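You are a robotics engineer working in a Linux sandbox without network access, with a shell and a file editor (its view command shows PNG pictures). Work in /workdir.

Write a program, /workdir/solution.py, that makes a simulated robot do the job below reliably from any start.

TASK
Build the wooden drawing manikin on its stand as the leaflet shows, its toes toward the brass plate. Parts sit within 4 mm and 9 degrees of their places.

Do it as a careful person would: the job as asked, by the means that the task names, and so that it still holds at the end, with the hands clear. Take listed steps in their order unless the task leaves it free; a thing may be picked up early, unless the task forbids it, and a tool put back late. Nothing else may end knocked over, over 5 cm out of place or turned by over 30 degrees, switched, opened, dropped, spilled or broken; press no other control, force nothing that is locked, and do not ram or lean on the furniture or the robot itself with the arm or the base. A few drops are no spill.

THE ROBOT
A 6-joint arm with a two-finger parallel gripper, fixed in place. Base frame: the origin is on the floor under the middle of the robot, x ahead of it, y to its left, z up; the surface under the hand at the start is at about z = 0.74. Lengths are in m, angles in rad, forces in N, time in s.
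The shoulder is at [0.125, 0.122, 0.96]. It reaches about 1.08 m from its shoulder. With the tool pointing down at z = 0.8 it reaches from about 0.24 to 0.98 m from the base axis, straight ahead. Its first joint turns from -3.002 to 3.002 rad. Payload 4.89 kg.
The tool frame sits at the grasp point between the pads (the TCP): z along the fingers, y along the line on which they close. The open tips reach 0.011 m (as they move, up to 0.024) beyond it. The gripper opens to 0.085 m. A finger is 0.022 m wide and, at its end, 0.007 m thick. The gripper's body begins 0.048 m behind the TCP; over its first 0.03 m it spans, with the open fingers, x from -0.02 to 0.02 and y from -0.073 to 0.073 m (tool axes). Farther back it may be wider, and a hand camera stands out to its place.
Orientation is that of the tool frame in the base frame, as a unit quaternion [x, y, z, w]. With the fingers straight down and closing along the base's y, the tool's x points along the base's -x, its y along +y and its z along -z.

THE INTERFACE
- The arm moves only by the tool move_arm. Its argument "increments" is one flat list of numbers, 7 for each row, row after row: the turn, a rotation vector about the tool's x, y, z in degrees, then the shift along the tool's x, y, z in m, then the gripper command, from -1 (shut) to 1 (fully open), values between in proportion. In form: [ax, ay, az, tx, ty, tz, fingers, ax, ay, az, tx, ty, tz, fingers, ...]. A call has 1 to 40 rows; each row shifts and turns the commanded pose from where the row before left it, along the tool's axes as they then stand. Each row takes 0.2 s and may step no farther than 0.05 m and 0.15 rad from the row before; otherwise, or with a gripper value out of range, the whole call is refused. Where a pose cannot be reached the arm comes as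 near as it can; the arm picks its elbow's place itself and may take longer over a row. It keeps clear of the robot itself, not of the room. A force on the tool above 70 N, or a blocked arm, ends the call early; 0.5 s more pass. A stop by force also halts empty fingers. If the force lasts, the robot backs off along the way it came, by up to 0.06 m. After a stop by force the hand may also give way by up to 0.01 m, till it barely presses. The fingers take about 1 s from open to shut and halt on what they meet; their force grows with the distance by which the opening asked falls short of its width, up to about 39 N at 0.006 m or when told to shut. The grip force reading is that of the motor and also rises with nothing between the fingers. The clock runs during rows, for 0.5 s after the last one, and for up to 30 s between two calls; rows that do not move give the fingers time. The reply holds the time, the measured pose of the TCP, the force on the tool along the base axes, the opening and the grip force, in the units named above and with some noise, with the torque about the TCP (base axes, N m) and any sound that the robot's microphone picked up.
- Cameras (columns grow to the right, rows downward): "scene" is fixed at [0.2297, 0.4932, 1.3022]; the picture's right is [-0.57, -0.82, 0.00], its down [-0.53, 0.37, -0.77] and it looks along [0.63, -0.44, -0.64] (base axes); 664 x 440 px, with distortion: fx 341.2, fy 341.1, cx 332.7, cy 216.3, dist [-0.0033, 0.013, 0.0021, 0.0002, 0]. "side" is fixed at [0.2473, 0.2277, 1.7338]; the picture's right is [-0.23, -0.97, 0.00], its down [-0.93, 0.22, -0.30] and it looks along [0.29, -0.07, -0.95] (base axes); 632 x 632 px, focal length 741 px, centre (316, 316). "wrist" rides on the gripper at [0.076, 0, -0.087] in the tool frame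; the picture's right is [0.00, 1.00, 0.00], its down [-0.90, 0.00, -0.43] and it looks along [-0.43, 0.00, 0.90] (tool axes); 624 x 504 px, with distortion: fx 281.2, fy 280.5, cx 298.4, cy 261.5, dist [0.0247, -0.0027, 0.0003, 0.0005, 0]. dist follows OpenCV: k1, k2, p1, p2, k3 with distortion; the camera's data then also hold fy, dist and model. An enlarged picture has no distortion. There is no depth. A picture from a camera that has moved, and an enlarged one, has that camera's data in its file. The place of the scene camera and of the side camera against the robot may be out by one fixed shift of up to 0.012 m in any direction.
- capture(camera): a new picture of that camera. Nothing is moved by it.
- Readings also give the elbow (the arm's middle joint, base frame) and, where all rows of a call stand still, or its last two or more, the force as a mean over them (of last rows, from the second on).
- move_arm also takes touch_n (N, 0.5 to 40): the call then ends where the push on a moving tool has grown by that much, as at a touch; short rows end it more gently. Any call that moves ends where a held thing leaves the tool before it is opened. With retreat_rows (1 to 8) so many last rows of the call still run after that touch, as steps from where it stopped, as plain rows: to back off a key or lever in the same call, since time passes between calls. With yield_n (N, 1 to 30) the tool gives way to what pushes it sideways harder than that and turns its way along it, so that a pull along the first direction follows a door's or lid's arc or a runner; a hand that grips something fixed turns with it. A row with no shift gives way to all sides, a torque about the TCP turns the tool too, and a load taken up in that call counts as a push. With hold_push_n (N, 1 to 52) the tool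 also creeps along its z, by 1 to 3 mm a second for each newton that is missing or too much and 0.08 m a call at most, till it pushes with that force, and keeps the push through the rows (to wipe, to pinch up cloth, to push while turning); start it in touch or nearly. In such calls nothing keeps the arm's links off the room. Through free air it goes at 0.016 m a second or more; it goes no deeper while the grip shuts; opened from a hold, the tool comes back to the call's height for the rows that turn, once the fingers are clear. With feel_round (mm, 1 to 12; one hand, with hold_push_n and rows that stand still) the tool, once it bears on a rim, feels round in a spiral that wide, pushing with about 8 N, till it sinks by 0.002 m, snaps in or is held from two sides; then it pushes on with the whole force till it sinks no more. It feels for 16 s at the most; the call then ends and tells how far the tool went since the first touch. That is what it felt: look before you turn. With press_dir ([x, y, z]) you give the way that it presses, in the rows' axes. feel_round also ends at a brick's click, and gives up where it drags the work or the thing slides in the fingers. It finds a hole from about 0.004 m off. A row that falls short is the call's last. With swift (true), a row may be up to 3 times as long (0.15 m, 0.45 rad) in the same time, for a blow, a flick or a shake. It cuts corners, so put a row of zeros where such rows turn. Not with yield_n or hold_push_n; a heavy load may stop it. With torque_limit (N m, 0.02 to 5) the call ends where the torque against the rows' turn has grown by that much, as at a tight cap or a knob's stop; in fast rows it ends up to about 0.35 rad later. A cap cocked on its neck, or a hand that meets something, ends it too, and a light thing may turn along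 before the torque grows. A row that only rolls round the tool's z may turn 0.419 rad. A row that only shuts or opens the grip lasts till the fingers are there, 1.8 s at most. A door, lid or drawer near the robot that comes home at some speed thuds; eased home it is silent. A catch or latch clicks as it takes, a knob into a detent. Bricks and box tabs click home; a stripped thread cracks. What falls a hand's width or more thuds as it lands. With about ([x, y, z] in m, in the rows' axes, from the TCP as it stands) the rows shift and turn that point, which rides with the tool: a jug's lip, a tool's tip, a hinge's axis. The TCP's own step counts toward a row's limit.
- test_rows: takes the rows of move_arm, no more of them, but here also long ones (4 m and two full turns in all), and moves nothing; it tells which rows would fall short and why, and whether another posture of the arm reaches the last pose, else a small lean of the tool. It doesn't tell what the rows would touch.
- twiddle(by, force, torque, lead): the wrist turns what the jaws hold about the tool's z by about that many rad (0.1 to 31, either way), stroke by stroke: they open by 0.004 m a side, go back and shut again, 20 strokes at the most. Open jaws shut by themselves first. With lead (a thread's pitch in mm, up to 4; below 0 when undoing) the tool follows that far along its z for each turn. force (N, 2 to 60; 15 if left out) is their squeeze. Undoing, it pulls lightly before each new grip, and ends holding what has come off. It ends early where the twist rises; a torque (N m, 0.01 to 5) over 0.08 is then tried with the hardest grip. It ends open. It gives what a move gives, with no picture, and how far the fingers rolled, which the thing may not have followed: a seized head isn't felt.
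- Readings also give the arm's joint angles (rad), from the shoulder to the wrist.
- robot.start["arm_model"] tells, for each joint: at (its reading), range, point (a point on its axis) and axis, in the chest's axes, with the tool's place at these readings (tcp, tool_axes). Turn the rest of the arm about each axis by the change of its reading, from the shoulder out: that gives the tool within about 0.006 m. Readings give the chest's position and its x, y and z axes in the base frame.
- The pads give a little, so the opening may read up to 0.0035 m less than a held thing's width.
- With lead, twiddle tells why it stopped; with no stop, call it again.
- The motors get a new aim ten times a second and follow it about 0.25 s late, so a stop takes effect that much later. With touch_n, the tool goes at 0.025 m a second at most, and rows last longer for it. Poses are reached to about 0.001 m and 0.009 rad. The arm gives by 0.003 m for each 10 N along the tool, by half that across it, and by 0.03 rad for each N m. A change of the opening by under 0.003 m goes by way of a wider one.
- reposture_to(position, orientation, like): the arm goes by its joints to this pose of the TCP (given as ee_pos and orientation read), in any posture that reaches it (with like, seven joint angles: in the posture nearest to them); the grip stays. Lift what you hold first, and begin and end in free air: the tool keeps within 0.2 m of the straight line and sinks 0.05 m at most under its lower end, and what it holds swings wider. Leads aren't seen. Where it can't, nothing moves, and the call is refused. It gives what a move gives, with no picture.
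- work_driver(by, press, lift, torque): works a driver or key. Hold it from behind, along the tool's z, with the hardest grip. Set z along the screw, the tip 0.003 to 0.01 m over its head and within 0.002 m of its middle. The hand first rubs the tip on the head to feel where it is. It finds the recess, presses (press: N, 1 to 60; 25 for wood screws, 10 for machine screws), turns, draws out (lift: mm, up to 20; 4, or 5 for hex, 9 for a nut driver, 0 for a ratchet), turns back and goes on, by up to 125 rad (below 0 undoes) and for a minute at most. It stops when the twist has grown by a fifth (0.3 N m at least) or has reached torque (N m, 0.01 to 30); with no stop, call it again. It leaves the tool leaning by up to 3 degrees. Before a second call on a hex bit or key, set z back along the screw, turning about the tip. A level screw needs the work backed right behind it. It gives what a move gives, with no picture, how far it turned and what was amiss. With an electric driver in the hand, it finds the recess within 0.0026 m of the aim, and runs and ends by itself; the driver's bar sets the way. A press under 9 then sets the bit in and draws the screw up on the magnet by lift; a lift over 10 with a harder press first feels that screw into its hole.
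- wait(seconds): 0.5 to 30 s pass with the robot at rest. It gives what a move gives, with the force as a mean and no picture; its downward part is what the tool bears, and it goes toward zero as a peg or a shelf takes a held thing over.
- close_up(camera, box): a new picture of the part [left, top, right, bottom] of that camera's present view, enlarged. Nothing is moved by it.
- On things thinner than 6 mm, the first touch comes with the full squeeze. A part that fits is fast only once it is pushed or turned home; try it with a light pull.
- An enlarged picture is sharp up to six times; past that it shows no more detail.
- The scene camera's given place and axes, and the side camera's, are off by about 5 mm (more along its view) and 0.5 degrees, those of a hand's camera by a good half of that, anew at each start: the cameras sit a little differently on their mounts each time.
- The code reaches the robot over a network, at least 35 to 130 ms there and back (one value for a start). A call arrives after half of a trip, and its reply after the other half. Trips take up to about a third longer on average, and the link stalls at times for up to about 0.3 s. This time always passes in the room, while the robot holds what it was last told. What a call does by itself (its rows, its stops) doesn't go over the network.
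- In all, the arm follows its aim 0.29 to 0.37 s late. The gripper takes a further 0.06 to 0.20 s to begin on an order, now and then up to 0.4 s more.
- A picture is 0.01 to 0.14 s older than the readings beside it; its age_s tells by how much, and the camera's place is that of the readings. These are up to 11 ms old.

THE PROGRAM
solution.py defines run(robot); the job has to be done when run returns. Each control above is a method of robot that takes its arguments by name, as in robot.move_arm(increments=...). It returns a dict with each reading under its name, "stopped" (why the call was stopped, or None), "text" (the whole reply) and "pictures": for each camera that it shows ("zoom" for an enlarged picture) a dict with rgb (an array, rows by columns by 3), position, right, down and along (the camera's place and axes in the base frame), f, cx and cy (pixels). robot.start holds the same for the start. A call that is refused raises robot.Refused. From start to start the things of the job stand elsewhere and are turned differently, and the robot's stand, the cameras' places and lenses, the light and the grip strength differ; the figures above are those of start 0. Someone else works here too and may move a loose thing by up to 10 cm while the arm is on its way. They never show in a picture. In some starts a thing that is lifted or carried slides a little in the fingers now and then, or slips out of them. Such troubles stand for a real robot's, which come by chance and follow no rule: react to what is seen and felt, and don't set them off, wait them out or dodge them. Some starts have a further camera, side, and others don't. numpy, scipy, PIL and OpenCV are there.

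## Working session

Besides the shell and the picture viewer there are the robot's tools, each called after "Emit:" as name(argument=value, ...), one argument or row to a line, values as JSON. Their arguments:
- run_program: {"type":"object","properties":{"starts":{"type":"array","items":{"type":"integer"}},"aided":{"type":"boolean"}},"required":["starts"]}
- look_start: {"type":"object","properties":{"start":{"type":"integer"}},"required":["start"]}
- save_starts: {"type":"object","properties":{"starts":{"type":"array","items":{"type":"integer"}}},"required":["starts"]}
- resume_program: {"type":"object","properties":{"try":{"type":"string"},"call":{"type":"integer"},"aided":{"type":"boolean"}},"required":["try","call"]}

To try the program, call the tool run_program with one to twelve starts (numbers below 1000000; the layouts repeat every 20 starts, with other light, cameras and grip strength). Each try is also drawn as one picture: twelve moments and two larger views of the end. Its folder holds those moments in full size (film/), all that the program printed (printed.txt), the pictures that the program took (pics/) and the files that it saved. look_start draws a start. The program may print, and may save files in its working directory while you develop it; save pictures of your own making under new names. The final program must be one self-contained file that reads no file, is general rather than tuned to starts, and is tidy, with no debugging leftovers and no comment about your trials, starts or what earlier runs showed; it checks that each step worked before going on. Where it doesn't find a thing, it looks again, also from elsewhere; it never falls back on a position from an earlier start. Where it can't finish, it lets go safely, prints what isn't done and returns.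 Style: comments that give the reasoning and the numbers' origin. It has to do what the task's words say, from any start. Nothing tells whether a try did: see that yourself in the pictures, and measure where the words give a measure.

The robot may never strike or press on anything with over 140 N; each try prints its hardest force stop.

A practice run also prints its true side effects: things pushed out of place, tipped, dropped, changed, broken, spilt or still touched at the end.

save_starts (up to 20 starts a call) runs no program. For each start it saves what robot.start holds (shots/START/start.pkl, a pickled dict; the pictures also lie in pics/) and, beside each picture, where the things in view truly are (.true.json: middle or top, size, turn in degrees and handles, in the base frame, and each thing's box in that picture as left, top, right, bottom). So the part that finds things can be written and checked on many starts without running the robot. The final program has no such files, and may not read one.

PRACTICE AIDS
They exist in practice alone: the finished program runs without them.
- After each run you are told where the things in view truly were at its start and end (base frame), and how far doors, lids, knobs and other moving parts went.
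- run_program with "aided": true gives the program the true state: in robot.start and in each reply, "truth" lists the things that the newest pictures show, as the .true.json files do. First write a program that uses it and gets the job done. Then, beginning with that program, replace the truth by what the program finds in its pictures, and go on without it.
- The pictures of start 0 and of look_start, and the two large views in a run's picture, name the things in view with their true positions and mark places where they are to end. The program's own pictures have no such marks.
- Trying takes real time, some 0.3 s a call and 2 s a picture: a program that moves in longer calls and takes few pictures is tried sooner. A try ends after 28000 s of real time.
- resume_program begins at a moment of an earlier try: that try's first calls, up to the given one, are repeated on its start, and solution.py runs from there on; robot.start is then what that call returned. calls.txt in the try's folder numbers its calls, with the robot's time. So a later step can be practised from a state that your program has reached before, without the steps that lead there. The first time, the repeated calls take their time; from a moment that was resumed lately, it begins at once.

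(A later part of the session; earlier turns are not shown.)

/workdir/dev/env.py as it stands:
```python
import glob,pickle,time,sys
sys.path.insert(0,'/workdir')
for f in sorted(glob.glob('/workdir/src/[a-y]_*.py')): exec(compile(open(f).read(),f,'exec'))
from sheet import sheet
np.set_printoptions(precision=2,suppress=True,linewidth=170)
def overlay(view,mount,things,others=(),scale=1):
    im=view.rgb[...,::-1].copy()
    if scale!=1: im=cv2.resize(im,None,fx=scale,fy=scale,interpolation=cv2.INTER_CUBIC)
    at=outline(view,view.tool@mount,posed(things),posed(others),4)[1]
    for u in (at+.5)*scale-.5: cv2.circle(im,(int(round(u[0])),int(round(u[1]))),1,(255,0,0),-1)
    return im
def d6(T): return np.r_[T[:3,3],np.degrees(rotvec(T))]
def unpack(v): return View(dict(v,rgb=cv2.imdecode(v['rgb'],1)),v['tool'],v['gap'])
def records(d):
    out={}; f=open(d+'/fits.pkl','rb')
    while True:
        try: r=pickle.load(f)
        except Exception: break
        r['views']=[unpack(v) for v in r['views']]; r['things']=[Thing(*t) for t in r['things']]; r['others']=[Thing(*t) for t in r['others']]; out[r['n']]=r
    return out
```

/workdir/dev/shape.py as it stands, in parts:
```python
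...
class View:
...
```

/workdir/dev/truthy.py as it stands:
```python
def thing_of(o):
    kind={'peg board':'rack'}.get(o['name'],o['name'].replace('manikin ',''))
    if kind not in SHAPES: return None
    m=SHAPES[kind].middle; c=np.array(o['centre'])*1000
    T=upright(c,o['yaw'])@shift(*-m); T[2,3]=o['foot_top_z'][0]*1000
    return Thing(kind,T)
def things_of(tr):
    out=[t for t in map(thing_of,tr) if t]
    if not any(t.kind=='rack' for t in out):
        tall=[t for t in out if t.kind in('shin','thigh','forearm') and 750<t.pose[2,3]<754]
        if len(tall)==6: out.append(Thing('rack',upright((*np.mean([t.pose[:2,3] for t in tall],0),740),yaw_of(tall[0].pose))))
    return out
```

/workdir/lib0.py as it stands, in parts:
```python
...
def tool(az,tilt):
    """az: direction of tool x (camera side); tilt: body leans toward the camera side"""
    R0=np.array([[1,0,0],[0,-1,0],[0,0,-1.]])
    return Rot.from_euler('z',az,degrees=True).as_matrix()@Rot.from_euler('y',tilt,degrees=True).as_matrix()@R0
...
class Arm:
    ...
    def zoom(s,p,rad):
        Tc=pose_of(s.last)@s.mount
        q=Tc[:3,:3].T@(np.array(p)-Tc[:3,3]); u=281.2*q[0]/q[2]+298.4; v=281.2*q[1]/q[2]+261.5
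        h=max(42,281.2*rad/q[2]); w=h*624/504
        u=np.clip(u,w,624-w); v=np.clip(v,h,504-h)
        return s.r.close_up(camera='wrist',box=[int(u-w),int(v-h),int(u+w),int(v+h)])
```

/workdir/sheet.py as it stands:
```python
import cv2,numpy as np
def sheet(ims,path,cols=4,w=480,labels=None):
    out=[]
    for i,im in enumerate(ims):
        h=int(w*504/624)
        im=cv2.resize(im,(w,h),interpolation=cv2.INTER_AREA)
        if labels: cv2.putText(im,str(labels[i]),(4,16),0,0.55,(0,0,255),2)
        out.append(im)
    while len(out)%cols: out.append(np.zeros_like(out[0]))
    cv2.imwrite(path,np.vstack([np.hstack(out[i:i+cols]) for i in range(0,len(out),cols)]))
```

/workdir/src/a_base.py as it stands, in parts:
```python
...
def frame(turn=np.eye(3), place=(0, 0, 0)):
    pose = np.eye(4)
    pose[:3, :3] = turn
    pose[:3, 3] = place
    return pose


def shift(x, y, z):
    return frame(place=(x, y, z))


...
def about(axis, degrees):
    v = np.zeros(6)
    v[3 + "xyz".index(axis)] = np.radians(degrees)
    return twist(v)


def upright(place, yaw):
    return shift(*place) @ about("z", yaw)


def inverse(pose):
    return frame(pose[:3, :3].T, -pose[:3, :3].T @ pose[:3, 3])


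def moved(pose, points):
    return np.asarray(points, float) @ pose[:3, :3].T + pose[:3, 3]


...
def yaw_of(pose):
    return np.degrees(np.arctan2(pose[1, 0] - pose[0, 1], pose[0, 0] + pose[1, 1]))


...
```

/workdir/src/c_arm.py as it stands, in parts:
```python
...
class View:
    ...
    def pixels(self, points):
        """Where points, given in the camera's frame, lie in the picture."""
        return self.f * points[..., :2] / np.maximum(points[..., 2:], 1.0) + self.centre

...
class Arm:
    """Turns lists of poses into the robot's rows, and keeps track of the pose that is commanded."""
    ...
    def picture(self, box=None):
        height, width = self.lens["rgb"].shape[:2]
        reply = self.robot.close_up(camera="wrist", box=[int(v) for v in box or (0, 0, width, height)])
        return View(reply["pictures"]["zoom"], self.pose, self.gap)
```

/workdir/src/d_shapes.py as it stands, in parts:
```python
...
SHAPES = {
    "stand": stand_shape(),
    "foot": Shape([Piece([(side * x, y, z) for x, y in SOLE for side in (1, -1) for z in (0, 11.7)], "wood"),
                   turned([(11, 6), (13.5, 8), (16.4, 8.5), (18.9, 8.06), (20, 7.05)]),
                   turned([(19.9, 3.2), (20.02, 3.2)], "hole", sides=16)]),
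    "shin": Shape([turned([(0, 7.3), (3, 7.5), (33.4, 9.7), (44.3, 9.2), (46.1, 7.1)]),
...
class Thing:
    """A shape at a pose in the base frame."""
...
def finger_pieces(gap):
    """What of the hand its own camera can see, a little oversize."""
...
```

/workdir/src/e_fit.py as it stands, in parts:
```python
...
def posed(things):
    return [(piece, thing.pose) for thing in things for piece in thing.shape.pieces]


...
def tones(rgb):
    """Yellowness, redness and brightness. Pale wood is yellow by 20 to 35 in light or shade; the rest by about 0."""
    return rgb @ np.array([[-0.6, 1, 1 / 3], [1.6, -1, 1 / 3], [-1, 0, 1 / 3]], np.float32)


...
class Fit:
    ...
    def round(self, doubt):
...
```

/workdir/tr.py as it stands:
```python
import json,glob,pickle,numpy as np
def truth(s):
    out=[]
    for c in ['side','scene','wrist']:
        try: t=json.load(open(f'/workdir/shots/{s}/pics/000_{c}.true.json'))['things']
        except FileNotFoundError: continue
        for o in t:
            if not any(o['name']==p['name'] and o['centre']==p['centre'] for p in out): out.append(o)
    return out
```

Emit:
run_program(
  starts=[1,4,7,10,13,18],
  aided=true,
)

```text
start 1: the program ran to its end; ended at 30 s after 32 calls; force stops 0; side effects: none; picture: runs/011_start1/film.png
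truly, at the start (base frame, m): manikin stand middle [0.48, -0.331, 0.856], turned -128.0 degrees; manikin foot middle [0.644, -0.065, 0.75], turned 111.0 degrees; manikin foot middle [0.787, -0.152, 0.75], turned 30.0 degrees; manikin shin middle [0.733, -0.337, 0.786], turned -158.0 degrees; manikin shin middle [0.87, -0.357, 0.786], turned -158.0 degrees; manikin thigh middle [0.814, -0.379, 0.787], turned -158.0 degrees; manikin thigh middle [0.759, -0.402, 0.787], turned -158.0 degrees; manikin pelvis middle [0.651, -0.441, 0.754], turned 91.0 degrees; manikin waist ball middle [0.263, -0.578, 0.749], turned 75.0 degrees; manikin chest middle [0.509, -0.488, 0.773], turned -129.0 degrees; manikin head middle [0.358, -0.284, 0.76], turned -15.0 degrees; manikin upper arm middle [0.373, -0.538, 0.752], turned -122.0 degrees; manikin forearm middle [0.844, -0.292, 0.784], turned -158.0 degrees; manikin upper arm middle [0.307, -0.467, 0.752], turned -126.0 degrees; manikin forearm middle [0.788, -0.314, 0.784], turned -158.0 degrees; leaflet middle [0.57, -0.776, 0.873], turned -138.0 degrees
truly, at the end (base frame, m): manikin stand middle [0.48, -0.331, 0.856], turned -128.0 degrees; manikin foot middle [0.644, -0.065, 0.75], turned 111.0 degrees; manikin foot middle [0.787, -0.152, 0.75], turned 30.0 degrees; manikin shin middle [0.733, -0.337, 0.786], turned -158.0 degrees; manikin shin middle [0.87, -0.357, 0.786], turned -158.0 degrees; manikin thigh middle [0.814, -0.379, 0.787], turned -158.0 degrees; manikin thigh middle [0.759, -0.402, 0.787], turned -158.0 degrees; manikin pelvis middle [0.651, -0.441, 0.754], turned 91.0 degrees; manikin waist ball middle [0.263, -0.578, 0.749], turned 75.0 degrees; manikin chest middle [0.509, -0.488, 0.773], turned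 -129.0 degrees; manikin head middle [0.358, -0.284, 0.76], turned -15.0 degrees; manikin upper arm middle [0.373, -0.538, 0.752], turned -122.0 degrees; manikin forearm middle [0.844, -0.292, 0.784], turned -158.0 degrees; manikin upper arm middle [0.307, -0.467, 0.752], turned -126.0 degrees; manikin forearm middle [0.788, -0.314, 0.784], turned -158.0 degrees; leaflet middle [0.57, -0.776, 0.873], turned -138.0 degrees
1787 1826 22

start 4: the program ran to its end; ended at 28 s after 32 calls; force stops 0; side effects: none; picture: runs/011_start4/film.png
truly, at the start (base frame, m): manikin stand middle [0.505, 0.093, 0.856], turned 9.0 degrees; manikin foot middle [0.377, 0.167, 0.75], turned -73.0 degrees; manikin foot middle [0.585, 0.381, 0.75], turned 47.0 degrees; manikin shin middle [0.384, 0.265, 0.786], turned -99.0 degrees; manikin shin middle [0.471, 0.373, 0.786], turned -99.0 degrees; manikin thigh middle [0.462, 0.314, 0.787], turned -99.0 degrees; manikin thigh middle [0.453, 0.254, 0.787], turned -99.0 degrees; manikin pelvis middle [0.324, -0.134, 0.754], turned 129.0 degrees; manikin waist ball middle [0.621, 0.048, 0.749], turned 103.0 degrees; manikin chest middle [0.34, 0.026, 0.773], turned -73.0 degrees; manikin head middle [0.583, -0.099, 0.76], turned -25.0 degrees; manikin upper arm middle [0.513, -0.164, 0.752], turned -125.0 degrees; manikin forearm middle [0.402, 0.384, 0.784], turned -99.0 degrees; manikin upper arm middle [0.411, -0.081, 0.752], turned -90.0 degrees; manikin forearm middle [0.393, 0.324, 0.784], turned -99.0 degrees; peg board middle [0.428, 0.319, 0.749], turned -99.0 degrees
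truly, at the end (base frame, m): manikin stand middle [0.505, 0.093, 0.856], turned 9.0 degrees; manikin foot middle [0.377, 0.167, 0.75], turned -73.0 degrees; manikin foot middle [0.585, 0.381, 0.75], turned 47.0 degrees; manikin shin middle [0.384, 0.265, 0.786], turned -99.0 degrees; manikin shin middle [0.471, 0.373, 0.786], turned -99.0 degrees; manikin thigh middle [0.462, 0.314, 0.787], turned -99.0 degrees; manikin thigh middle [0.453, 0.254, 0.787], turned -99.0 degrees; manikin pelvis middle [0.324, -0.134, 0.754], turned 129.0 degrees; manikin waist ball middle [0.621, 0.048, 0.749], turned 103.0 degrees; manikin chest middle [0.34, 0.026, 0.773], turned -73.0 degrees; manikin head middle [0.583, -0.099, 0.76], turned -25.0 degrees; manikin upper arm middle [0.513, -0.164, 0.752], turned -125.0 degrees; manikin forearm middle [0.402, 0.384, 0.784], turned -99.0 degrees; manikin upper arm middle [0.411, -0.081, 0.752], turned -90.0 degrees; manikin forearm middle [0.393, 0.324, 0.784], turned -99.0 degrees; leaflet middle [0.786, -0.162, 0.873], turned -95.0 degrees
1764 1802 22

start 7: the program ran to its end; ended at 26 s after 33 calls; force stops 0; side effects: none; picture: runs/011_start7/film.png
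truly, at the start (base frame, m): manikin stand middle [0.529, -0.237, 0.856], turned -61.0 degrees; manikin foot middle [0.871, -0.213, 0.75], turned 172.0 degrees; manikin foot middle [0.575, 0.066, 0.75], turned 74.0 degrees; manikin shin middle [0.587, -0.088, 0.786], turned -144.0 degrees; manikin shin middle [0.725, -0.074, 0.786], turned -144.0 degrees; manikin thigh middle [0.677, -0.109, 0.787], turned -144.0 degrees; manikin thigh middle [0.629, -0.145, 0.787], turned -144.0 degrees; manikin pelvis middle [0.443, -0.122, 0.754], turned -73.0 degrees; manikin waist ball middle [0.371, -0.204, 0.749], turned 15.0 degrees; manikin chest middle [0.305, -0.511, 0.773], turned 156.0 degrees; manikin head middle [0.441, -0.443, 0.76], turned 36.0 degrees; manikin upper arm middle [0.416, -0.322, 0.752], turned -145.0 degrees; manikin forearm middle [0.684, -0.017, 0.784], turned -144.0 degrees; manikin upper arm middle [0.27, -0.235, 0.752], turned -102.0 degrees; manikin forearm middle [0.636, -0.053, 0.784], turned -144.0 degrees; peg board middle [0.656, -0.081, 0.749], turned -144.0 degrees
truly, at the end (base frame, m): manikin stand middle [0.529, -0.237, 0.856], turned -61.0 degrees; manikin foot middle [0.871, -0.213, 0.75], turned 172.0 degrees; manikin foot middle [0.575, 0.066, 0.75], turned 74.0 degrees; manikin shin middle [0.587, -0.088, 0.786], turned -144.0 degrees; manikin shin middle [0.725, -0.074, 0.786], turned -144.0 degrees; manikin thigh middle [0.677, -0.109, 0.787], turned -144.0 degrees; manikin thigh middle [0.629, -0.145, 0.787], turned -144.0 degrees; manikin pelvis middle [0.443, -0.122, 0.754], turned -73.0 degrees; manikin waist ball middle [0.371, -0.204, 0.749], turned 15.0 degrees; manikin chest middle [0.305, -0.511, 0.773],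 turned 156.0 degrees; manikin head middle [0.441, -0.443, 0.76], turned 36.0 degrees; manikin upper arm middle [0.416, -0.322, 0.752], turned -145.0 degrees; manikin forearm middle [0.684, -0.017, 0.784], turned -144.0 degrees; manikin upper arm middle [0.27, -0.235, 0.752], turned -102.0 degrees; manikin forearm middle [0.636, -0.053, 0.784], turned -144.0 degrees; leaflet middle [0.601, -0.578, 0.873], turned -130.0 degrees
1768 1806 23

start 10: the program crashed; ended at 17 s after 13 calls; force stops 0; side effects: none; picture: runs/011_start10/film.png
truly, at the start (base frame, m): manikin stand middle [0.578, -0.27, 0.856], turned -71.0 degrees; manikin foot middle [0.618, -0.415, 0.75], turned -8.0 degrees; manikin foot middle [0.91, -0.291, 0.75], turned -85.0 degrees; manikin shin middle [0.735, -0.202, 0.786], turned -111.0 degrees; manikin shin middle [0.844, -0.116, 0.786], turned -111.0 degrees; manikin thigh middle [0.823, -0.172, 0.787], turned -111.0 degrees; manikin thigh middle [0.801, -0.228, 0.787], turned -111.0 degrees; manikin pelvis middle [0.47, -0.629, 0.754], turned 53.0 degrees; manikin waist ball middle [0.345, -0.587, 0.749], turned -55.0 degrees; manikin chest middle [0.544, -0.474, 0.773], turned -100.0 degrees; manikin head middle [0.288, -0.489, 0.76], turned -123.0 degrees; manikin upper arm middle [0.419, -0.329, 0.752], turned -170.0 degrees; manikin forearm middle [0.779, -0.091, 0.784], turned -111.0 degrees; manikin upper arm middle [0.449, -0.553, 0.752], turned -159.0 degrees; manikin forearm middle [0.757, -0.147, 0.784], turned -111.0 degrees
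truly, at the end (base frame, m): manikin stand middle [0.578, -0.27, 0.856], turned -71.0 degrees; manikin foot middle [0.618, -0.415, 0.75], turned -8.0 degrees; manikin foot middle [0.91, -0.291, 0.75], turned -85.0 degrees; manikin shin middle [0.735, -0.202, 0.786], turned -111.0 degrees; manikin shin middle [0.844, -0.116, 0.786], turned -111.0 degrees; manikin thigh middle [0.823, -0.172, 0.787], turned -111.0 degrees; manikin thigh middle [0.801, -0.228, 0.787], turned -111.0 degrees; manikin pelvis middle [0.47, -0.629, 0.754], turned 53.0 degrees; manikin waist ball middle [0.345, -0.587, 0.749], turned -55.0 degrees; manikin chest middle [0.544, -0.474, 0.773], turned -100.0 degrees; manikin head middle [0.288, -0.489, 0.76], turned -123.0 degrees; manikin upper arm middle [0.419, -0.329, 0.752], turned -170.0 degrees; manikin forearm middle [0.779, -0.091, 0.784], turned -111.0 degrees; manikin upper arm middle [0.449, -0.553, 0.752], turned -159.0 degrees; manikin forearm middle [0.757, -0.147, 0.784], turned -111.0 degrees
Traceback (most recent call last):
  File "solution.py", line 1037, in run
    lf=min([t for t in th if t.kind=='leaflet'],key=lambda t:np.linalg.norm(t.middle-st.middle))
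ValueError: min() iterable argument is empty

start 13: the program crashed; ended at 18 s after 13 calls; force stops 0; side effects: none; picture: runs/011_start13/film.png
truly, at the start (base frame, m): manikin stand middle [0.471, -0.451, 0.856], turned 58.0 degrees; manikin foot middle [0.485, -0.204, 0.75], turned -132.0 degrees; manikin foot middle [0.241, -0.312, 0.75], turned 16.0 degrees; manikin shin middle [0.647, -0.29, 0.786], turned -122.0 degrees; manikin shin middle [0.771, -0.226, 0.786], turned -122.0 degrees; manikin thigh middle [0.739, -0.276, 0.787], turned -122.0 degrees; manikin thigh middle [0.707, -0.327, 0.787], turned -122.0 degrees; manikin pelvis middle [0.302, -0.562, 0.754], turned 34.0 degrees; manikin waist ball middle [0.423, -0.252, 0.749], turned 52.0 degrees; manikin chest middle [0.617, -0.528, 0.773], turned -47.0 degrees; manikin head middle [0.344, -0.671, 0.76], turned -136.0 degrees; manikin upper arm middle [0.365, -0.308, 0.752], turned -166.0 degrees; manikin forearm middle [0.711, -0.188, 0.784], turned -122.0 degrees; manikin upper arm middle [0.175, -0.45, 0.752], turned -139.0 degrees; manikin forearm middle [0.679, -0.239, 0.784], turned -122.0 degrees
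truly, at the end (base frame, m): manikin stand middle [0.471, -0.451, 0.856], turned 58.0 degrees; manikin foot middle [0.485, -0.204, 0.75], turned -132.0 degrees; manikin foot middle [0.241, -0.312, 0.75], turned 16.0 degrees; manikin shin middle [0.647, -0.29, 0.786], turned -122.0 degrees; manikin shin middle [0.771, -0.226, 0.786], turned -122.0 degrees; manikin thigh middle [0.739, -0.276, 0.787], turned -122.0 degrees; manikin thigh middle [0.707, -0.327, 0.787], turned -122.0 degrees; manikin pelvis middle [0.302, -0.562, 0.754], turned 34.0 degrees; manikin waist ball middle [0.423, -0.252, 0.749], turned 52.0 degrees; manikin chest middle [0.617, -0.528, 0.773], turned -47.0 degrees; manikin head middle [0.344, -0.671, 0.76], turned -136.0 degrees; manikin upper arm middle [0.365, -0.308, 0.752], turned -166.0 degrees; manikin forearm middle [0.711, -0.188, 0.784], turned -122.0 degrees; manikin upper arm middle [0.175, -0.45, 0.752], turned -139.0 degrees; manikin forearm middle [0.679, -0.239, 0.784], turned -122.0 degrees
Traceback (most recent call last):
  File "solution.py", line 1037, in run
    lf=min([t for t in th if t.kind=='leaflet'],key=lambda t:np.linalg.norm(t.middle-st.middle))
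ValueError: min() iterable argument is empty

start 18: the program crashed; ended at 16 s after 13 calls; force stops 0; side effects: none; picture: runs/011_start18/film.png
truly, at the start (base frame, m): manikin stand middle [0.517, -0.39, 0.856], turned -126.0 degrees; manikin foot middle [0.479, -0.184, 0.75], turned 32.0 degrees; manikin foot middle [0.568, -0.147, 0.75], turned -177.0 degrees; manikin shin middle [0.665, -0.314, 0.786], turned -109.0 degrees; manikin shin middle [0.769, -0.223, 0.786], turned -109.0 degrees; manikin thigh middle [0.75, -0.28, 0.787], turned -109.0 degrees; manikin thigh middle [0.731, -0.337, 0.787], turned -109.0 degrees; manikin pelvis middle [0.312, -0.561, 0.754], turned -21.0 degrees; manikin waist ball middle [0.41, -0.202, 0.749], turned 59.0 degrees; manikin chest middle [0.45, -0.552, 0.773], turned 61.0 degrees; manikin head middle [0.409, -0.311, 0.76], turned 10.0 degrees; manikin upper arm middle [0.317, -0.371, 0.752], turned -133.0 degrees; manikin forearm middle [0.703, -0.2, 0.784], turned -109.0 degrees; manikin upper arm middle [0.221, -0.36, 0.752], turned -134.0 degrees; manikin forearm middle [0.684, -0.257, 0.784], turned -109.0 degrees; peg board middle [0.717, -0.269, 0.749], turned -109.0 degrees
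truly, at the end (base frame, m): manikin stand middle [0.517, -0.39, 0.856], turned -126.0 degrees; manikin foot middle [0.479, -0.184, 0.75], turned 32.0 degrees; manikin foot middle [0.568, -0.147, 0.75], turned -177.0 degrees; manikin shin middle [0.665, -0.314, 0.786], turned -109.0 degrees; manikin shin middle [0.769, -0.223, 0.786], turned -109.0 degrees; manikin thigh middle [0.75, -0.28, 0.787], turned -109.0 degrees; manikin thigh middle [0.731, -0.337, 0.787], turned -109.0 degrees; manikin pelvis middle [0.312, -0.561, 0.754], turned -21.0 degrees; manikin waist ball middle [0.41, -0.202, 0.749], turned 59.0 degrees; manikin chest middle [0.45, -0.552, 0.773], turned 61.0 degrees; manikin head middle [0.409, -0.311, 0.76], turned 10.0 degrees; manikin upper arm middle [0.317, -0.371, 0.752], turned -133.0 degrees; manikin forearm middle [0.703, -0.2, 0.784], turned -109.0 degrees; manikin upper arm middle [0.221, -0.36, 0.752], turned -134.0 degrees; manikin forearm middle [0.684, -0.257, 0.784], turned -109.0 degrees
Traceback (most recent call last):
  File "solution.py", line 1037, in run
    lf=min([t for t in th if t.kind=='leaflet'],key=lambda t:np.linalg.norm(t.middle-st.middle))
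ValueError: min() iterable argument is empty
```

```bash
cd /workdir; ls runs/011_start10/pics | head -30; cat > dev/t3.py <<'E'
exec(open('/workdir/dev/env.py').read())
ims=[]
for s in (10,13,4):
    ims+=[cv2.imread(f) for f in sorted(glob.glob(f'/workdir/runs/011_start{s}/pics/*zoom*.png'))[:6]]
sheet(ims,'/workdir/pics/a.png',6,300)
E
python3 dev/t3.py
```

```text
000_scene.json
000_scene.png
000_side.json
000_side.png
000_wrist.json
000_wrist.png
003_zoom.json
003_zoom.png
006_zoom.json
006_zoom.png
008_zoom.json
008_zoom.png
010_zoom.json
010_zoom.png
013_zoom.json
013_zoom.png
015_zoom.json
015_zoom.png
```

View /workdir/pics/a.png

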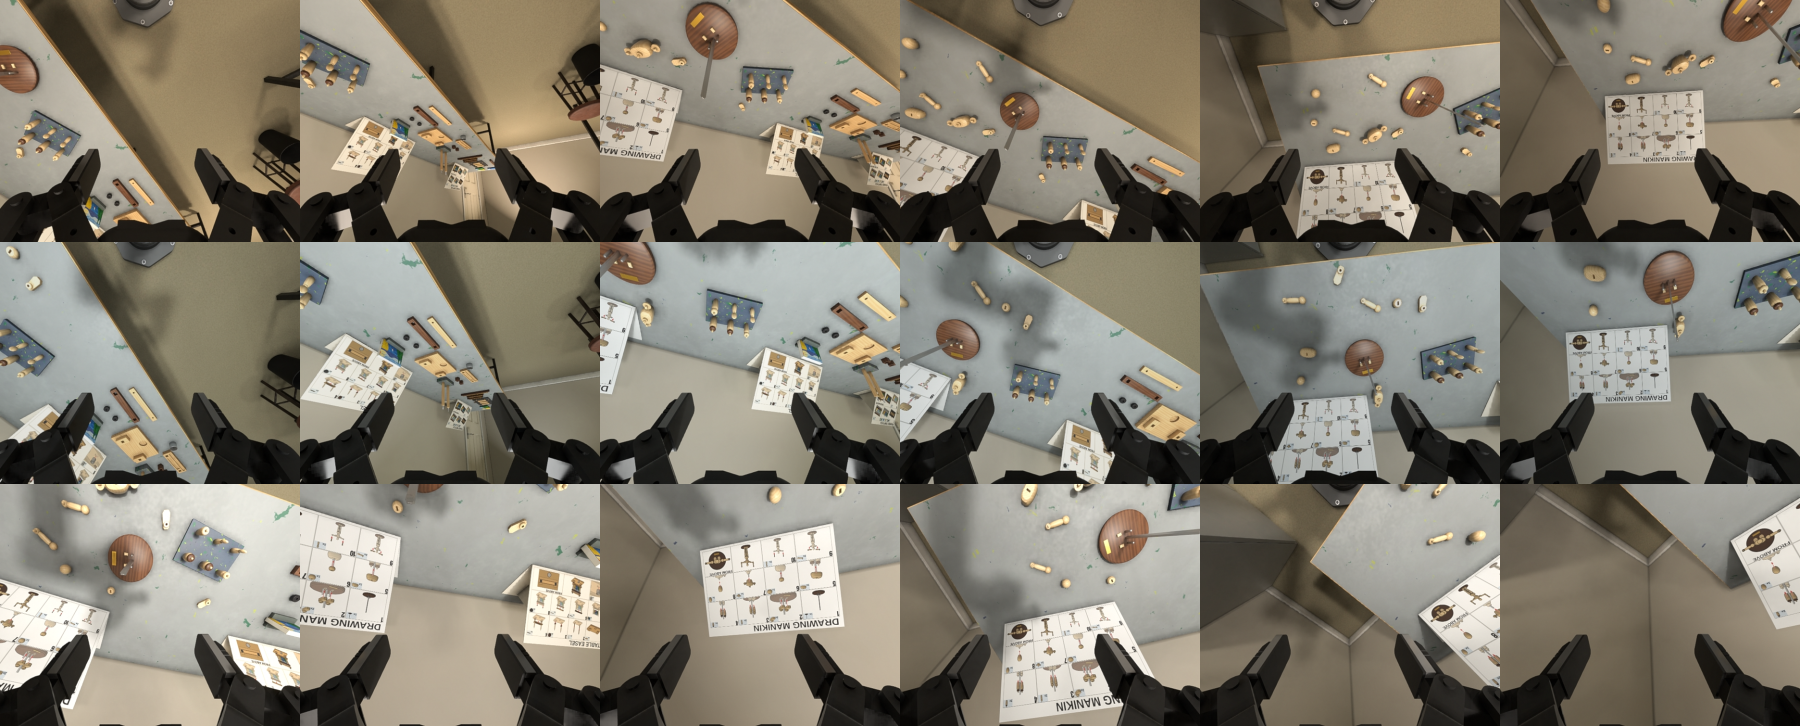

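```bash
cd /workdir; cat runs/011_start10/pics/003_zoom.json; echo; cat > dev/data.py <<'E'
import json,os
exec(open('/workdir/dev/truthy.py').read())
from tr import truth
def survey_data(s):
    """[(tag,View)], mount, true things"""
    d='/workdir/runs/008_start2' if s==2 else f'/workdir/runs/011_start{s}'
    if s==2:
        L,m=pickle.load(open(d+'/survey.pkl','rb')); tr={(o['name'],tuple(o['centre'])):o for x in L for o in x[3] or []}
        return [('wide' if i%5==0 else 'tile',View(dict(p,rgb=cv2.imdecode(p['rgb'],1)),T,g)) for i,(p,T,g,_) in enumerate(L)],m,things_of(list(tr.values()))
    if os.path.exists(d+'/survey.pkl'):
        L,m,tr=pickle.load(open(d+'/survey.pkl','rb'))
        return [(tag,View(dict(p,rgb=cv2.imdecode(p['rgb'],1)),T,g)) for tag,p,T,g in L],m,things_of(tr)
    class R: start=pickle.load(open(f'/workdir/shots/{s}/start.pkl','rb'))
    m=Arm(R).mount; out=[]
    for f in sorted(glob.glob(d+'/pics/*zoom.png')):
        c=json.load(open(f[:-3]+'json')); C=frame(Rotation.from_matrix(np.c_[c['right'],c['down'],c['along']]).as_matrix(),np.array(c['position'])*1000)
        out.append(('wide',View(dict(c,rgb=cv2.imread(f)[...,::-1].copy()),C@inverse(m),85)))
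    return out,m,things_of(truth(s))
E
cat > dev/t3.py <<'E'
exec(open('/workdir/dev/env.py').read()); exec(open('/workdir/dev/data.py').read())
ims=[]
for s in (1,4,7):
    V,m,th=survey_data(s); print([t for t,_ in V])
    ims+=[v.rgb[...,::-1].copy() for t,v in V if t!='wide'][:16]
sheet(ims,'/workdir/pics/a.png',8,230)
E
python3 dev/t3.py
```

```text
{"position": [0.4477, 0.121, 1.2162], "right": [-0.2561, 0.9666, 0.0005], "down": [0.8731, 0.2312, 0.4291], "along": [0.4148, 0.1103, -0.9033], "f": 284.9, "cx": 299.5, "cy": 260.8, "age_s": 0.034}
['wide', 'wide', 'wide', 'wide', 'wide', 'wide', 'tile', 'tile', 'zoom', 'zoom', 'zoom', 'tile', 'tile', 'zoom', 'zoom', 'zoom', 'zoom', 'tile', 'tile', 'zoom', 'zoom', 'zoom']
['wide', 'wide', 'wide', 'wide', 'wide', 'wide', 'tile', 'tile', 'zoom', 'zoom', 'tile', 'tile', 'zoom', 'zoom', 'zoom', 'zoom', 'tile', 'tile', 'zoom', 'zoom', 'zoom', 'zoom']
['wide', 'wide', 'wide', 'wide', 'wide', 'wide', 'tile', 'tile', 'zoom', 'zoom', 'zoom', 'tile', 'tile', 'zoom', 'zoom', 'zoom', 'zoom', 'zoom', 'tile', 'tile', 'zoom', 'zoom', 'zoom']
```

View /workdir/pics/a.png

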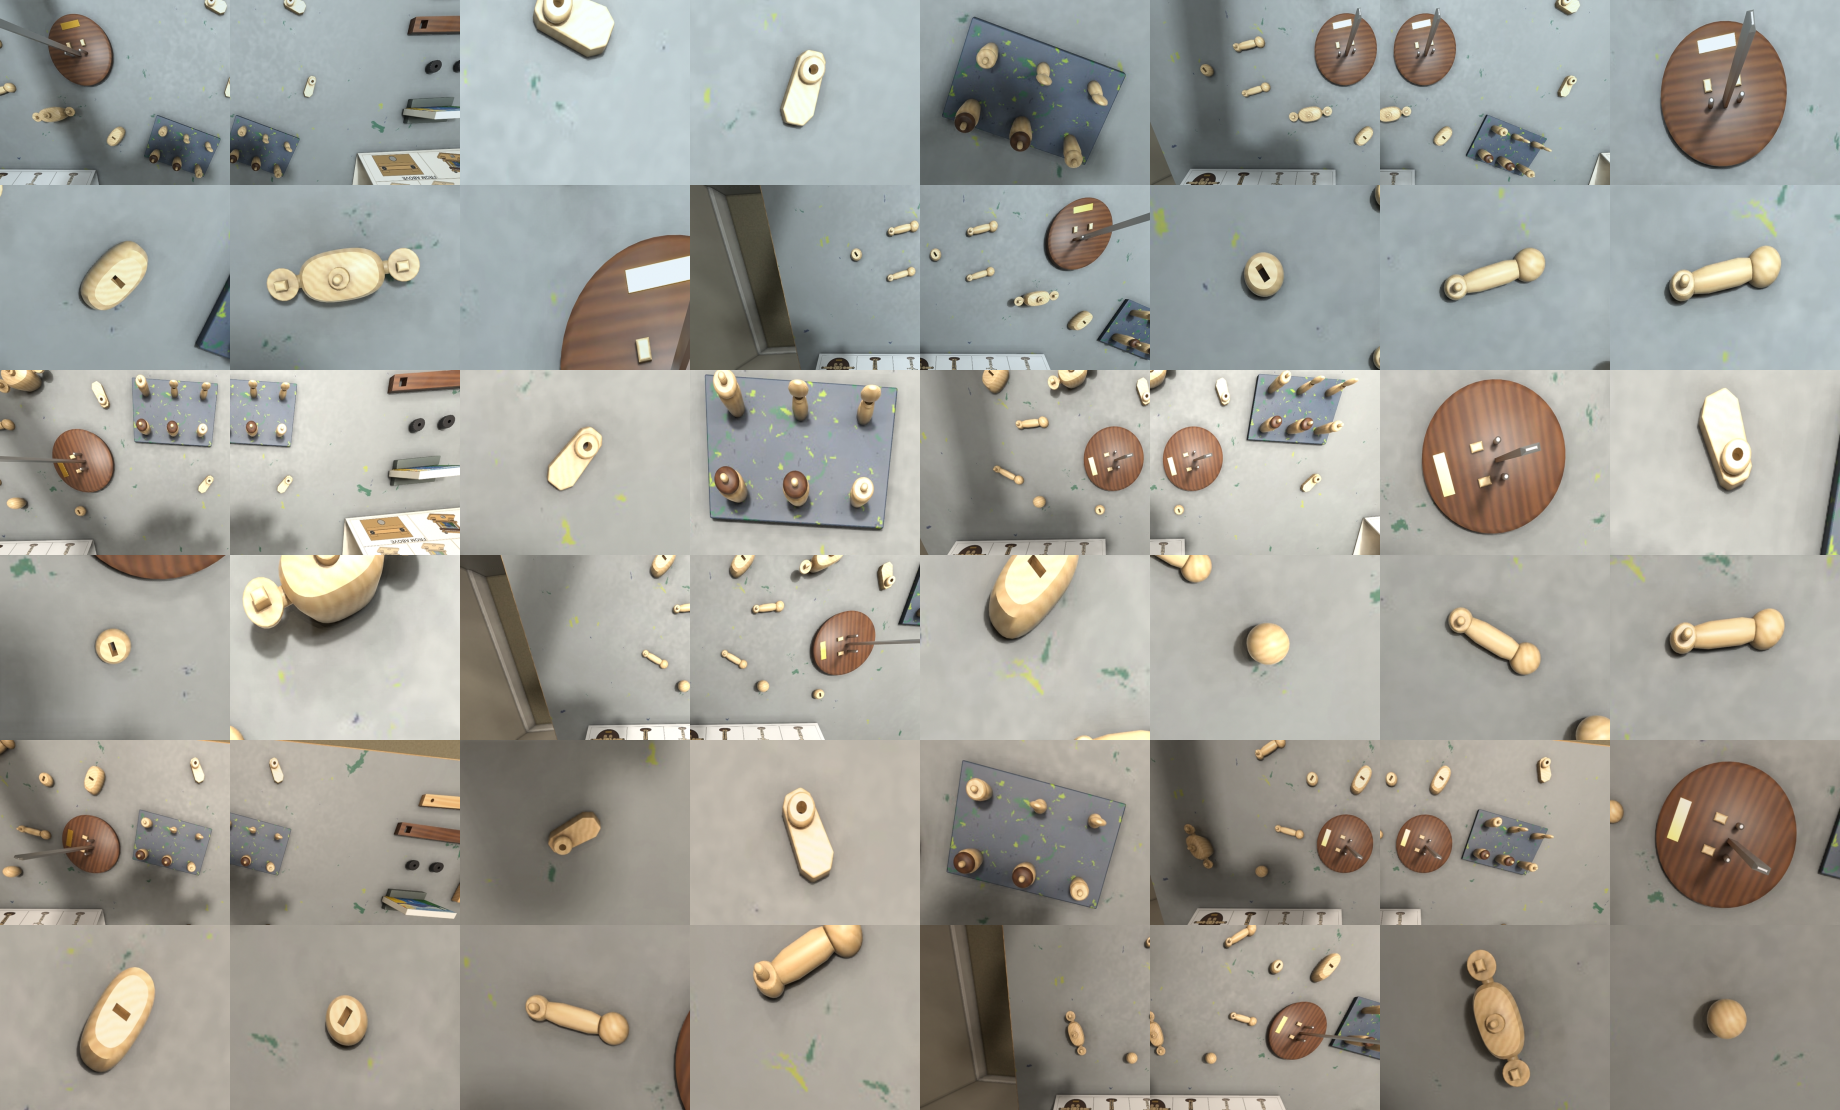

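```bash
cd /workdir; cat > src/g_find.py <<'E'

# ---------------------------------------------------------------- finding things in pictures

def shades(view):
    """Yellowness and redness as shares of the brightness, so that a shadow changes neither; and the brightness."""
    yellow, red, bright = cv2.split(tones(cv2.GaussianBlur(view.rgb.astype(np.float32), (0, 0), 1)))
    return yellow / (bright + 20), red / (bright + 20), bright


def on_plane(view, camera, pixel, height):
    ray = camera[:3, :3] @ view.rays(np.array([pixel]))[0]
    return camera[:3, 3] + ray * (height - camera[2, 3]) / min(ray[2], -1e-6)


def sample(view, camera, picture, points):
    """What picture, made from view, holds at an array of points (rows, columns, 3); 0 outside it."""
    at = view.pixels(moved(inverse(camera), points)).astype(np.float32)
    return cv2.remap(picture.astype(np.float32), at, None, cv2.INTER_LINEAR)


def level_grid(middle, half, step):
    x, y = np.meshgrid(*[np.arange(-half, half + step, step)] * 2)
    return np.dstack([x, y, 0 * x]) + middle


def silhouette(view, camera, pieces):
    mask = np.zeros(view.rgb.shape[:2], np.uint8)
    for piece, pose in pieces:
        points = moved(inverse(camera) @ pose, piece.points)
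        if points[:, 2].max() > 15:
            corners = np.clip(view.pixels(points), -3e4, 3e4).round().astype(np.int32)
            cv2.fillConvexPoly(mask, cv2.convexHull(corners), 1)
    return mask


def hidden(view, camera, things):
    """Where the fingers and these things are in the picture."""
    return silhouette(view, camera, posed(things) + [(piece, view.tool) for piece in finger_pieces(round(view.gap))])


def spot_stand(views, mount, table):
    """The middle of the stand's disc, the only dark red one of that size, or None."""
    radius = np.linalg.norm(level_grid((0, 0, 0), 96, 3), axis=2)
    disc, ring = radius < 64, (radius > 78) & (radius < 96)
    kernel = (disc / disc.sum() - ring / ring.sum()).astype(np.float32)
    best, middle = 0.5, None   # the plate, the rod and gloss hide up to a third of it
    for view in views:
        camera = view.tool @ mount
        yellow, red, _ = shades(view)
        grid = level_grid((*camera[:2, 3], table + 18), 600, 3)
        score = cv2.filter2D(sample(view, camera, red - yellow > 0.2, grid), -1, kernel)
        if score.max() > best:
            best, middle = score.max(), grid.reshape(-1, 3)[score.argmax()]
    return middle


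def stand_pose(views, mount, middle, table):
    """The stand's rough pose: turned so that its plate, yellow or glaring white, covers what is least red."""
    plate = level_grid((0, -50, 0), 16, 2)[6:11]
    yaws, scores = np.arange(0, 360, 3), 0
    for view in views:
        yellow, red, _ = shades(view)
        points = np.array([moved(upright(middle, yaw), plate + (0, 0, 2)).reshape(-1, 3) for yaw in yaws])
        scores = scores + np.minimum(sample(view, view.tool @ mount, yellow - red, points), -0.1).mean(1)
    return upright((*middle[:2], table), yaws[np.argmax(scores)]) @ shift(0, 6, 0)


def table_colour(views, mount, middle):
    """The colour round the stand. The table is grey, so this tells the camera's cast."""
    angle = np.linspace(0, 2 * np.pi, 200)
    ring = np.array([np.c_[np.cos(angle), np.sin(angle), 0 * angle] * radius for radius in (85, 95, 105)]) + middle
    colours = np.vstack([sample(view, view.tool @ mount, view.rgb, ring).reshape(-1, 3) for view in views])
    colours = colours[(colours.min(1) > 70) & (colours.max(1) < 235)]
    return np.median(colours / colours.mean(1, keepdims=True), axis=0) if len(colours) else np.ones(3)


def triangulated(views, mount):
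    """Points in space, from the features that pairs of views share."""
    sift, matcher, found, points = cv2.SIFT_create(contrastThreshold=0.02), cv2.BFMatcher(), [], [np.zeros((0, 3))]
    for view in views:
        camera = view.tool @ mount
        keys, marks = sift.detectAndCompute(cv2.cvtColor(view.rgb, cv2.COLOR_RGB2GRAY), 1 - hidden(view, camera, []))
        if len(keys) > 1:
            rays = view.rays(np.array([key.pt for key in keys])) @ camera[:3, :3].T
            found.append((camera[:3, 3], rays / np.linalg.norm(rays, axis=1, keepdims=True), marks))
    for (a, rays_a, marks_a), (b, rays_b, marks_b) in itertools.combinations(found, 2):
        pairs = np.array([(m.queryIdx, m.trainIdx) for m, n in matcher.knnMatch(marks_a, marks_b, k=2)
                          if m.distance < 0.85 * n.distance]).reshape(-1, 2).astype(int)
        u, v = rays_a[pairs[:, 0]], rays_b[pairs[:, 1]]
        cosine = (u * v).sum(1)
        on_u = a + u * ((u @ (b - a) - cosine * (v @ (b - a))) / (1 - cosine ** 2 + 1e-9))[:, None]
        on_v = b + v * np.maximum(((on_u - b) * v).sum(1), 0)[:, None]
        # The rays must meet within what 0.4 degrees of error in the mount allow, at an angle of 8 degrees or more.
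        points.append(on_u[(np.linalg.norm(on_u - on_v, axis=1) < 5) & (cosine < 0.99)])
    return np.vstack(points)


def spot_leaflets(views, mount, table):
    """The poses of the leaflets: leaning sheets full of print, that face the robot."""
    points, poses = triangulated(views, mount) - (0, 0, table), []
    points = points[(points[:, 2] > 15) & (points[:, 2] < 280) & (np.linalg.norm(points, axis=1) < 1500)]
    while len(points) > 20:
        best = None
        for yaw in np.arange(-200, 20, 1.5):
            local = moved(about("z", -yaw), points)
            foot = local[:, 1] - LEAFLET_LEAN * local[:, 2]
            counts, edges = np.histogram(foot, np.arange(300, 1500, 6))
            counts = np.convolve(counts, [1, 1, 1], "same")
            if best is None or counts.max() > best[0]:
                best = counts.max(), yaw, local[:, 0], foot, edges[counts.argmax()] + 3
        _, yaw, along, foot, at = best
        on = abs(foot - at) < 12
        if not on.any():
            break
        # Of what lies in that plane, the densest stretch as wide as a sheet.
        middle = max(along[on], key=lambda x: (abs(along[on] - x) < 200).sum())
        on &= abs(along - middle) < 230
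        if on.sum() < 20:
            break
        ends = np.percentile(along[on], [2, 98])
        if ends[1] - ends[0] > 120 and np.ptp(np.percentile(points[on, 2], [10, 90])) > 50:
            poses.append((about("z", yaw) @ shift(ends.mean(), np.median(foot[on]), table), ends[1] - ends[0], on.sum()))
        points = points[(abs(foot - at) > 40) | (abs(along - middle) > 250)]
    return poses


def spot_rack(view, camera, table):
    """The pose of the rack, a blue board of 180 x 120 mm, or None."""
    yellow, red, _ = shades(view)
    grid = level_grid((*camera[:2, 3], table + 10), 500, 2)
    # Yellowness plus 1.6 times redness is red less blue.
    blue = (sample(view, camera, yellow + 1.6 * red < -0.11, grid) > 0.5).astype(np.uint8)
    blue = cv2.morphologyEx(cv2.morphologyEx(blue, cv2.MORPH_OPEN, np.ones((3, 3))), cv2.MORPH_CLOSE, np.ones((9, 9)))
    for contour in cv2.findContours(blue, cv2.RETR_EXTERNAL, cv2.CHAIN_APPROX_SIMPLE)[0]:
        (x, y), (a, b), angle = cv2.minAreaRect(contour * 2)
        if abs(max(a, b) - 180) < 15 and abs(min(a, b) - 120) < 15 and cv2.contourArea(contour * 2) > 0.6 * a * b:
            return upright((*grid[0, 0, :2] + (x, y), table), angle + 90 * (a < b))
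    return None


def wood_patches(view, covered):
    """The outlines of the patches of pale or dark wood, outside the mask covered."""
    yellow, red, bright = shades(view)
    # The paint specks on table and rack are yellow too, but greenish. Wood in full light may glare white.
    wood = (yellow > 0.075) & (red > -0.025) | (red - yellow > 0.2)
    wood |= (bright > 1.2 * np.percentile(bright[~wood], 75) if not wood.all() else False) & (bright > 215)
    wood = cv2.morphologyEx((wood & (covered == 0)).astype(np.uint8), cv2.MORPH_OPEN, np.ones((3, 3)))
    return cv2.findContours(cv2.morphologyEx(wood, cv2.MORPH_CLOSE, np.ones((3, 3))),
                            cv2.RETR_EXTERNAL, cv2.CHAIN_APPROX_NONE)[0]


def centroid(mask):
    moments = cv2.moments(mask)
    return np.array([moments["m10"], moments["m01"]]) / max(moments["m00"], 1e-9)


# The ways in which a part can lie: which of its axes is then roughly up. Its first is the way that it sits.
LYING = {"foot": ["+z", "+x", "-x", "-z"], "shin": ["+z", "+y"], "thigh": ["+z", "+y"], "pelvis": ["+z", "+y", "-z"],
         "waist ball": ["+z", "+y", "+x"], "chest": ["+z", "+y"], "head": ["+z", "+y"],
         "upper arm": ["+z", "+y", "-y"], "forearm": ["+z", "+y"]}


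@functools.cache
def rests(kind):
    """The poses in which a part lies still on the plane z = 0, its centre of mass over the origin."""
    shape, poses = SHAPES[kind], []
    corners = shape.corners - shape.mass_centre
    for sign, axis in LYING[kind]:
        up = np.eye(3)["xyz".index(axis)] * (1 if sign == "+" else -1)
        pose = frame(Rotation.align_vectors([[0, 0, 1]], [up])[0].as_matrix())
        for _ in range(100):   # tip it by half degrees for as long as that lowers it
            pose = max([pose] + [about(tip, angle) @ pose for tip in "xy" for angle in (-0.5, 0.5)],
                       key=lambda tipped: moved(tipped, corners)[:, 2].min())
        poses.append(shift(0, 0, -moved(pose, corners)[:, 2].min()) @ pose @ shift(*-shape.mass_centre))
    return poses


def guesses(view, camera, patch, covered, kinds, ground):
    """The parts that the mask patch may be, lying at the height ground: (share of overlap, thing), best first."""
    middle, found = centroid(patch), []
    for kind in kinds:
        for rest in rests(kind):
            height = ground + moved(rest, SHAPES[kind].mass_centre)[2]
            spot = on_plane(view, camera, middle, height)
            for yaw in range(0, 360, 10):
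                thing = Thing(kind, upright((*spot[:2], ground), yaw) @ rest)
                mask = silhouette(view, camera, posed([thing])) & ~covered
                if not 0.45 < mask.sum() / patch.sum() < 2.2:
                    break
                thing.pose = shift(*spot - on_plane(view, camera, centroid(mask), height)) @ thing.pose
                mask = silhouette(view, camera, posed([thing])) & ~covered
                found.append((cv2.countNonZero(mask & patch) / cv2.countNonZero(mask | patch), thing))
    return sorted(found, key=lambda guess: -guess[0])
E
cat > dev/t3.py <<'E'
exec(open('/workdir/dev/env.py').read()); exec(open('/workdir/dev/data.py').read())
LEAFLET_LEAN=.364
for k in LYING: print(k,[np.round(r[2,:3],2) for r in rests(k)])
for s in (1,4,7,10,13,18,2):
    V,m,th=survey_data(s); W=[v for t,v in V if t=='wide']; t0=time.time()
    st=[t for t in th if t.kind=='stand'][0]
    c=spot_stand(W,m,740); P=stand_pose(W,m,c,740); col=table_colour(W,m,c)
    print(s,'stand err',d6(inverse(st.pose)@P)[[0,1,5]],'col',col,round(time.time()-t0,1))
    lf=[t for t in th if t.kind=='leaflet']
    for p,w,n in spot_leaflets(W,m,740): print('   leaflet',p[:2,3],round(yaw_of(p)),round(w),n,[d6(inverse(l.pose)@p)[[0,1,5]] for l in lf],round(time.time()-t0,1))
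    if lf:
        p=moved(inverse(lf[0].pose),triangulated(W,m)); p=p[(abs(p[:,0])<220)&(abs(p[:,1])<100)&(p[:,2]>15)&(p[:,2]<270)]
        for _ in range(5):
            A=np.c_[p[:,0],p[:,2],np.ones(len(p))]; x=np.linalg.lstsq(A,p[:,1],rcond=None)[0]; r=abs(A@x-p[:,1]); p=p[r<2.5*r.std()+2]
        print('   plane',np.round(x*[100,100,1],1),len(p),p.min(0),p.max(0))
    for _,v in V: v.rgb=np.clip(v.rgb/col,0,255).astype(np.uint8)
    rk=[t for t in th if t.kind=='rack'][0]
    print('   rack',[np.round(d6(inverse(rk.pose)@p)[[0,1,5]]) for p in (spot_rack(v,v.tool@m,740) for t,v in V if t!='zoom') if p is not None])
E
python3 dev/t3.py
```

```text
foot [array([0., 0., 1.]), array([ 1.  , -0.06,  0.  ]), array([-1.  , -0.06,  0.  ]), array([ 0.  ,  0.28, -0.96])]
shin [array([0., 0., 1.]), array([0.1 , 0.99, 0.07])]
thigh [array([0., 0., 1.]), array([0.1 , 0.99, 0.06])]
pelvis [array([0., 0., 1.]), array([ 0.01,  0.99, -0.16]), array([ 0.,  0., -1.])]
waist ball [array([0., 0., 1.]), array([0.1 , 0.98, 0.2 ]), array([ 0.98, -0.1 ,  0.2 ])]
chest [array([0., 0., 1.]), array([0.01, 0.99, 0.12])]
head [array([0., 0., 1.]), array([ 0.1 ,  0.99, -0.1 ])]
upper arm [array([0., 0., 1.]), array([-0.05,  1.  ,  0.01]), array([-0.05, -1.  ,  0.01])]
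forearm [array([0., 0., 1.]), array([ 0.1 ,  0.99, -0.08])]
1 stand err [  6.57   0.69 -10.  ] col [0.95 1.02 1.04] 0.8
   leaflet [1172.1   -46.49] -131 385 39 [array([-935.59, -139.25,    7.  ])] 1.9
   plane [  -2.9   58.2 -104.6] 62 [-204.01  -92.65   18.35] [-44.2   52.41 259.99]
   rack [array([  3.,  -3., 180.]), array([   3.,   -2., -180.]), array([  1.,  -1., 180.]), array([  1.,  -2., 180.]), array([   2.,   -1., -180.])]
4 stand err [-8.32 -2.19  3.  ] col [1.02 1.01 0.97] 0.7
   leaflet [ 680.75 -143.15] -96 367 181 [array([  -9.61, -106.49,   -1.5 ])] 1.7
   plane [   0.3   56.6 -120.9] 288 [-215.56  -99.73   37.69] [187.56  32.99 269.81]
   rack [array([  -2.,   -9., -179.])]
7 stand err [-15.72   5.36  10.  ] col [1.05 1.01 0.94] 0.6
   leaflet [ 566.29 -506.73] -136 340 194 [array([-32.28, -72.41,  -5.5 ])] 1.9
   leaflet [1204.45  107.88] -140 378 55 [array([-913.31,   21.39,  -10.  ])] 1.9
   plane [ -0.8  58.7 -91.2] 280 [-209.8   -85.02   15.67] [154.93  61.11 257.08]
   rack [array([  -2.,   -4., -180.]), array([  -4.,    2., -180.]), array([ -1.,   1., 180.]), array([ -1.,   3., 180.])]
10 stand err [-5.86  1.41  2.  ] col [1.05 1.01 0.93] 0.6
   leaflet [ 646.93 -603.93] -137 256 95 [] 1.5
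   leaflet [1184.14 -111.5 ] -124 148 30 [] 1.5
   rack [array([  -4.,    2., -180.]), array([ -3.,   2., 180.])]
13 stand err [-0.1  -1.19 -1.  ] col [0.98 1.02 1.01] 0.8
   leaflet [1098.28  -26.53] -132 368 57 [] 1.9
   leaflet [ 561.83 -573.2 ] -106 163 34 [] 1.9
   rack [array([ -1.,  -1., 180.]), array([  -0.,   -2., -180.]), array([ -1.,  -0., 180.]), array([ -4.,   3., 180.]), array([   7.,   -4., -180.])]
18 stand err [ 1.19  5.08 -3.  ] col [0.98 1.02 1.  ] 0.6
   leaflet [ 597.52 -557.99] -134 246 72 [] 1.7
   leaflet [1121.82  -28.65] -131 332 39 [] 1.7
   rack [array([  -1.,   -2., -179.]), array([  -2.,   -2., -179.]), array([   1.,   -5., -179.]), array([   9.,   -5., -179.])]
2 stand err [-3.46 -6.86  7.  ] col [1.01 1.02 0.97] 0.7
   plane [  3.2  60.5 -94.2] 7 [ 46.46 -70.7   33.76] [189.26 -36.43  91.61]
   rack [array([  -2.,   -1., -179.]), array([  -7.,   -7., -180.])]
```

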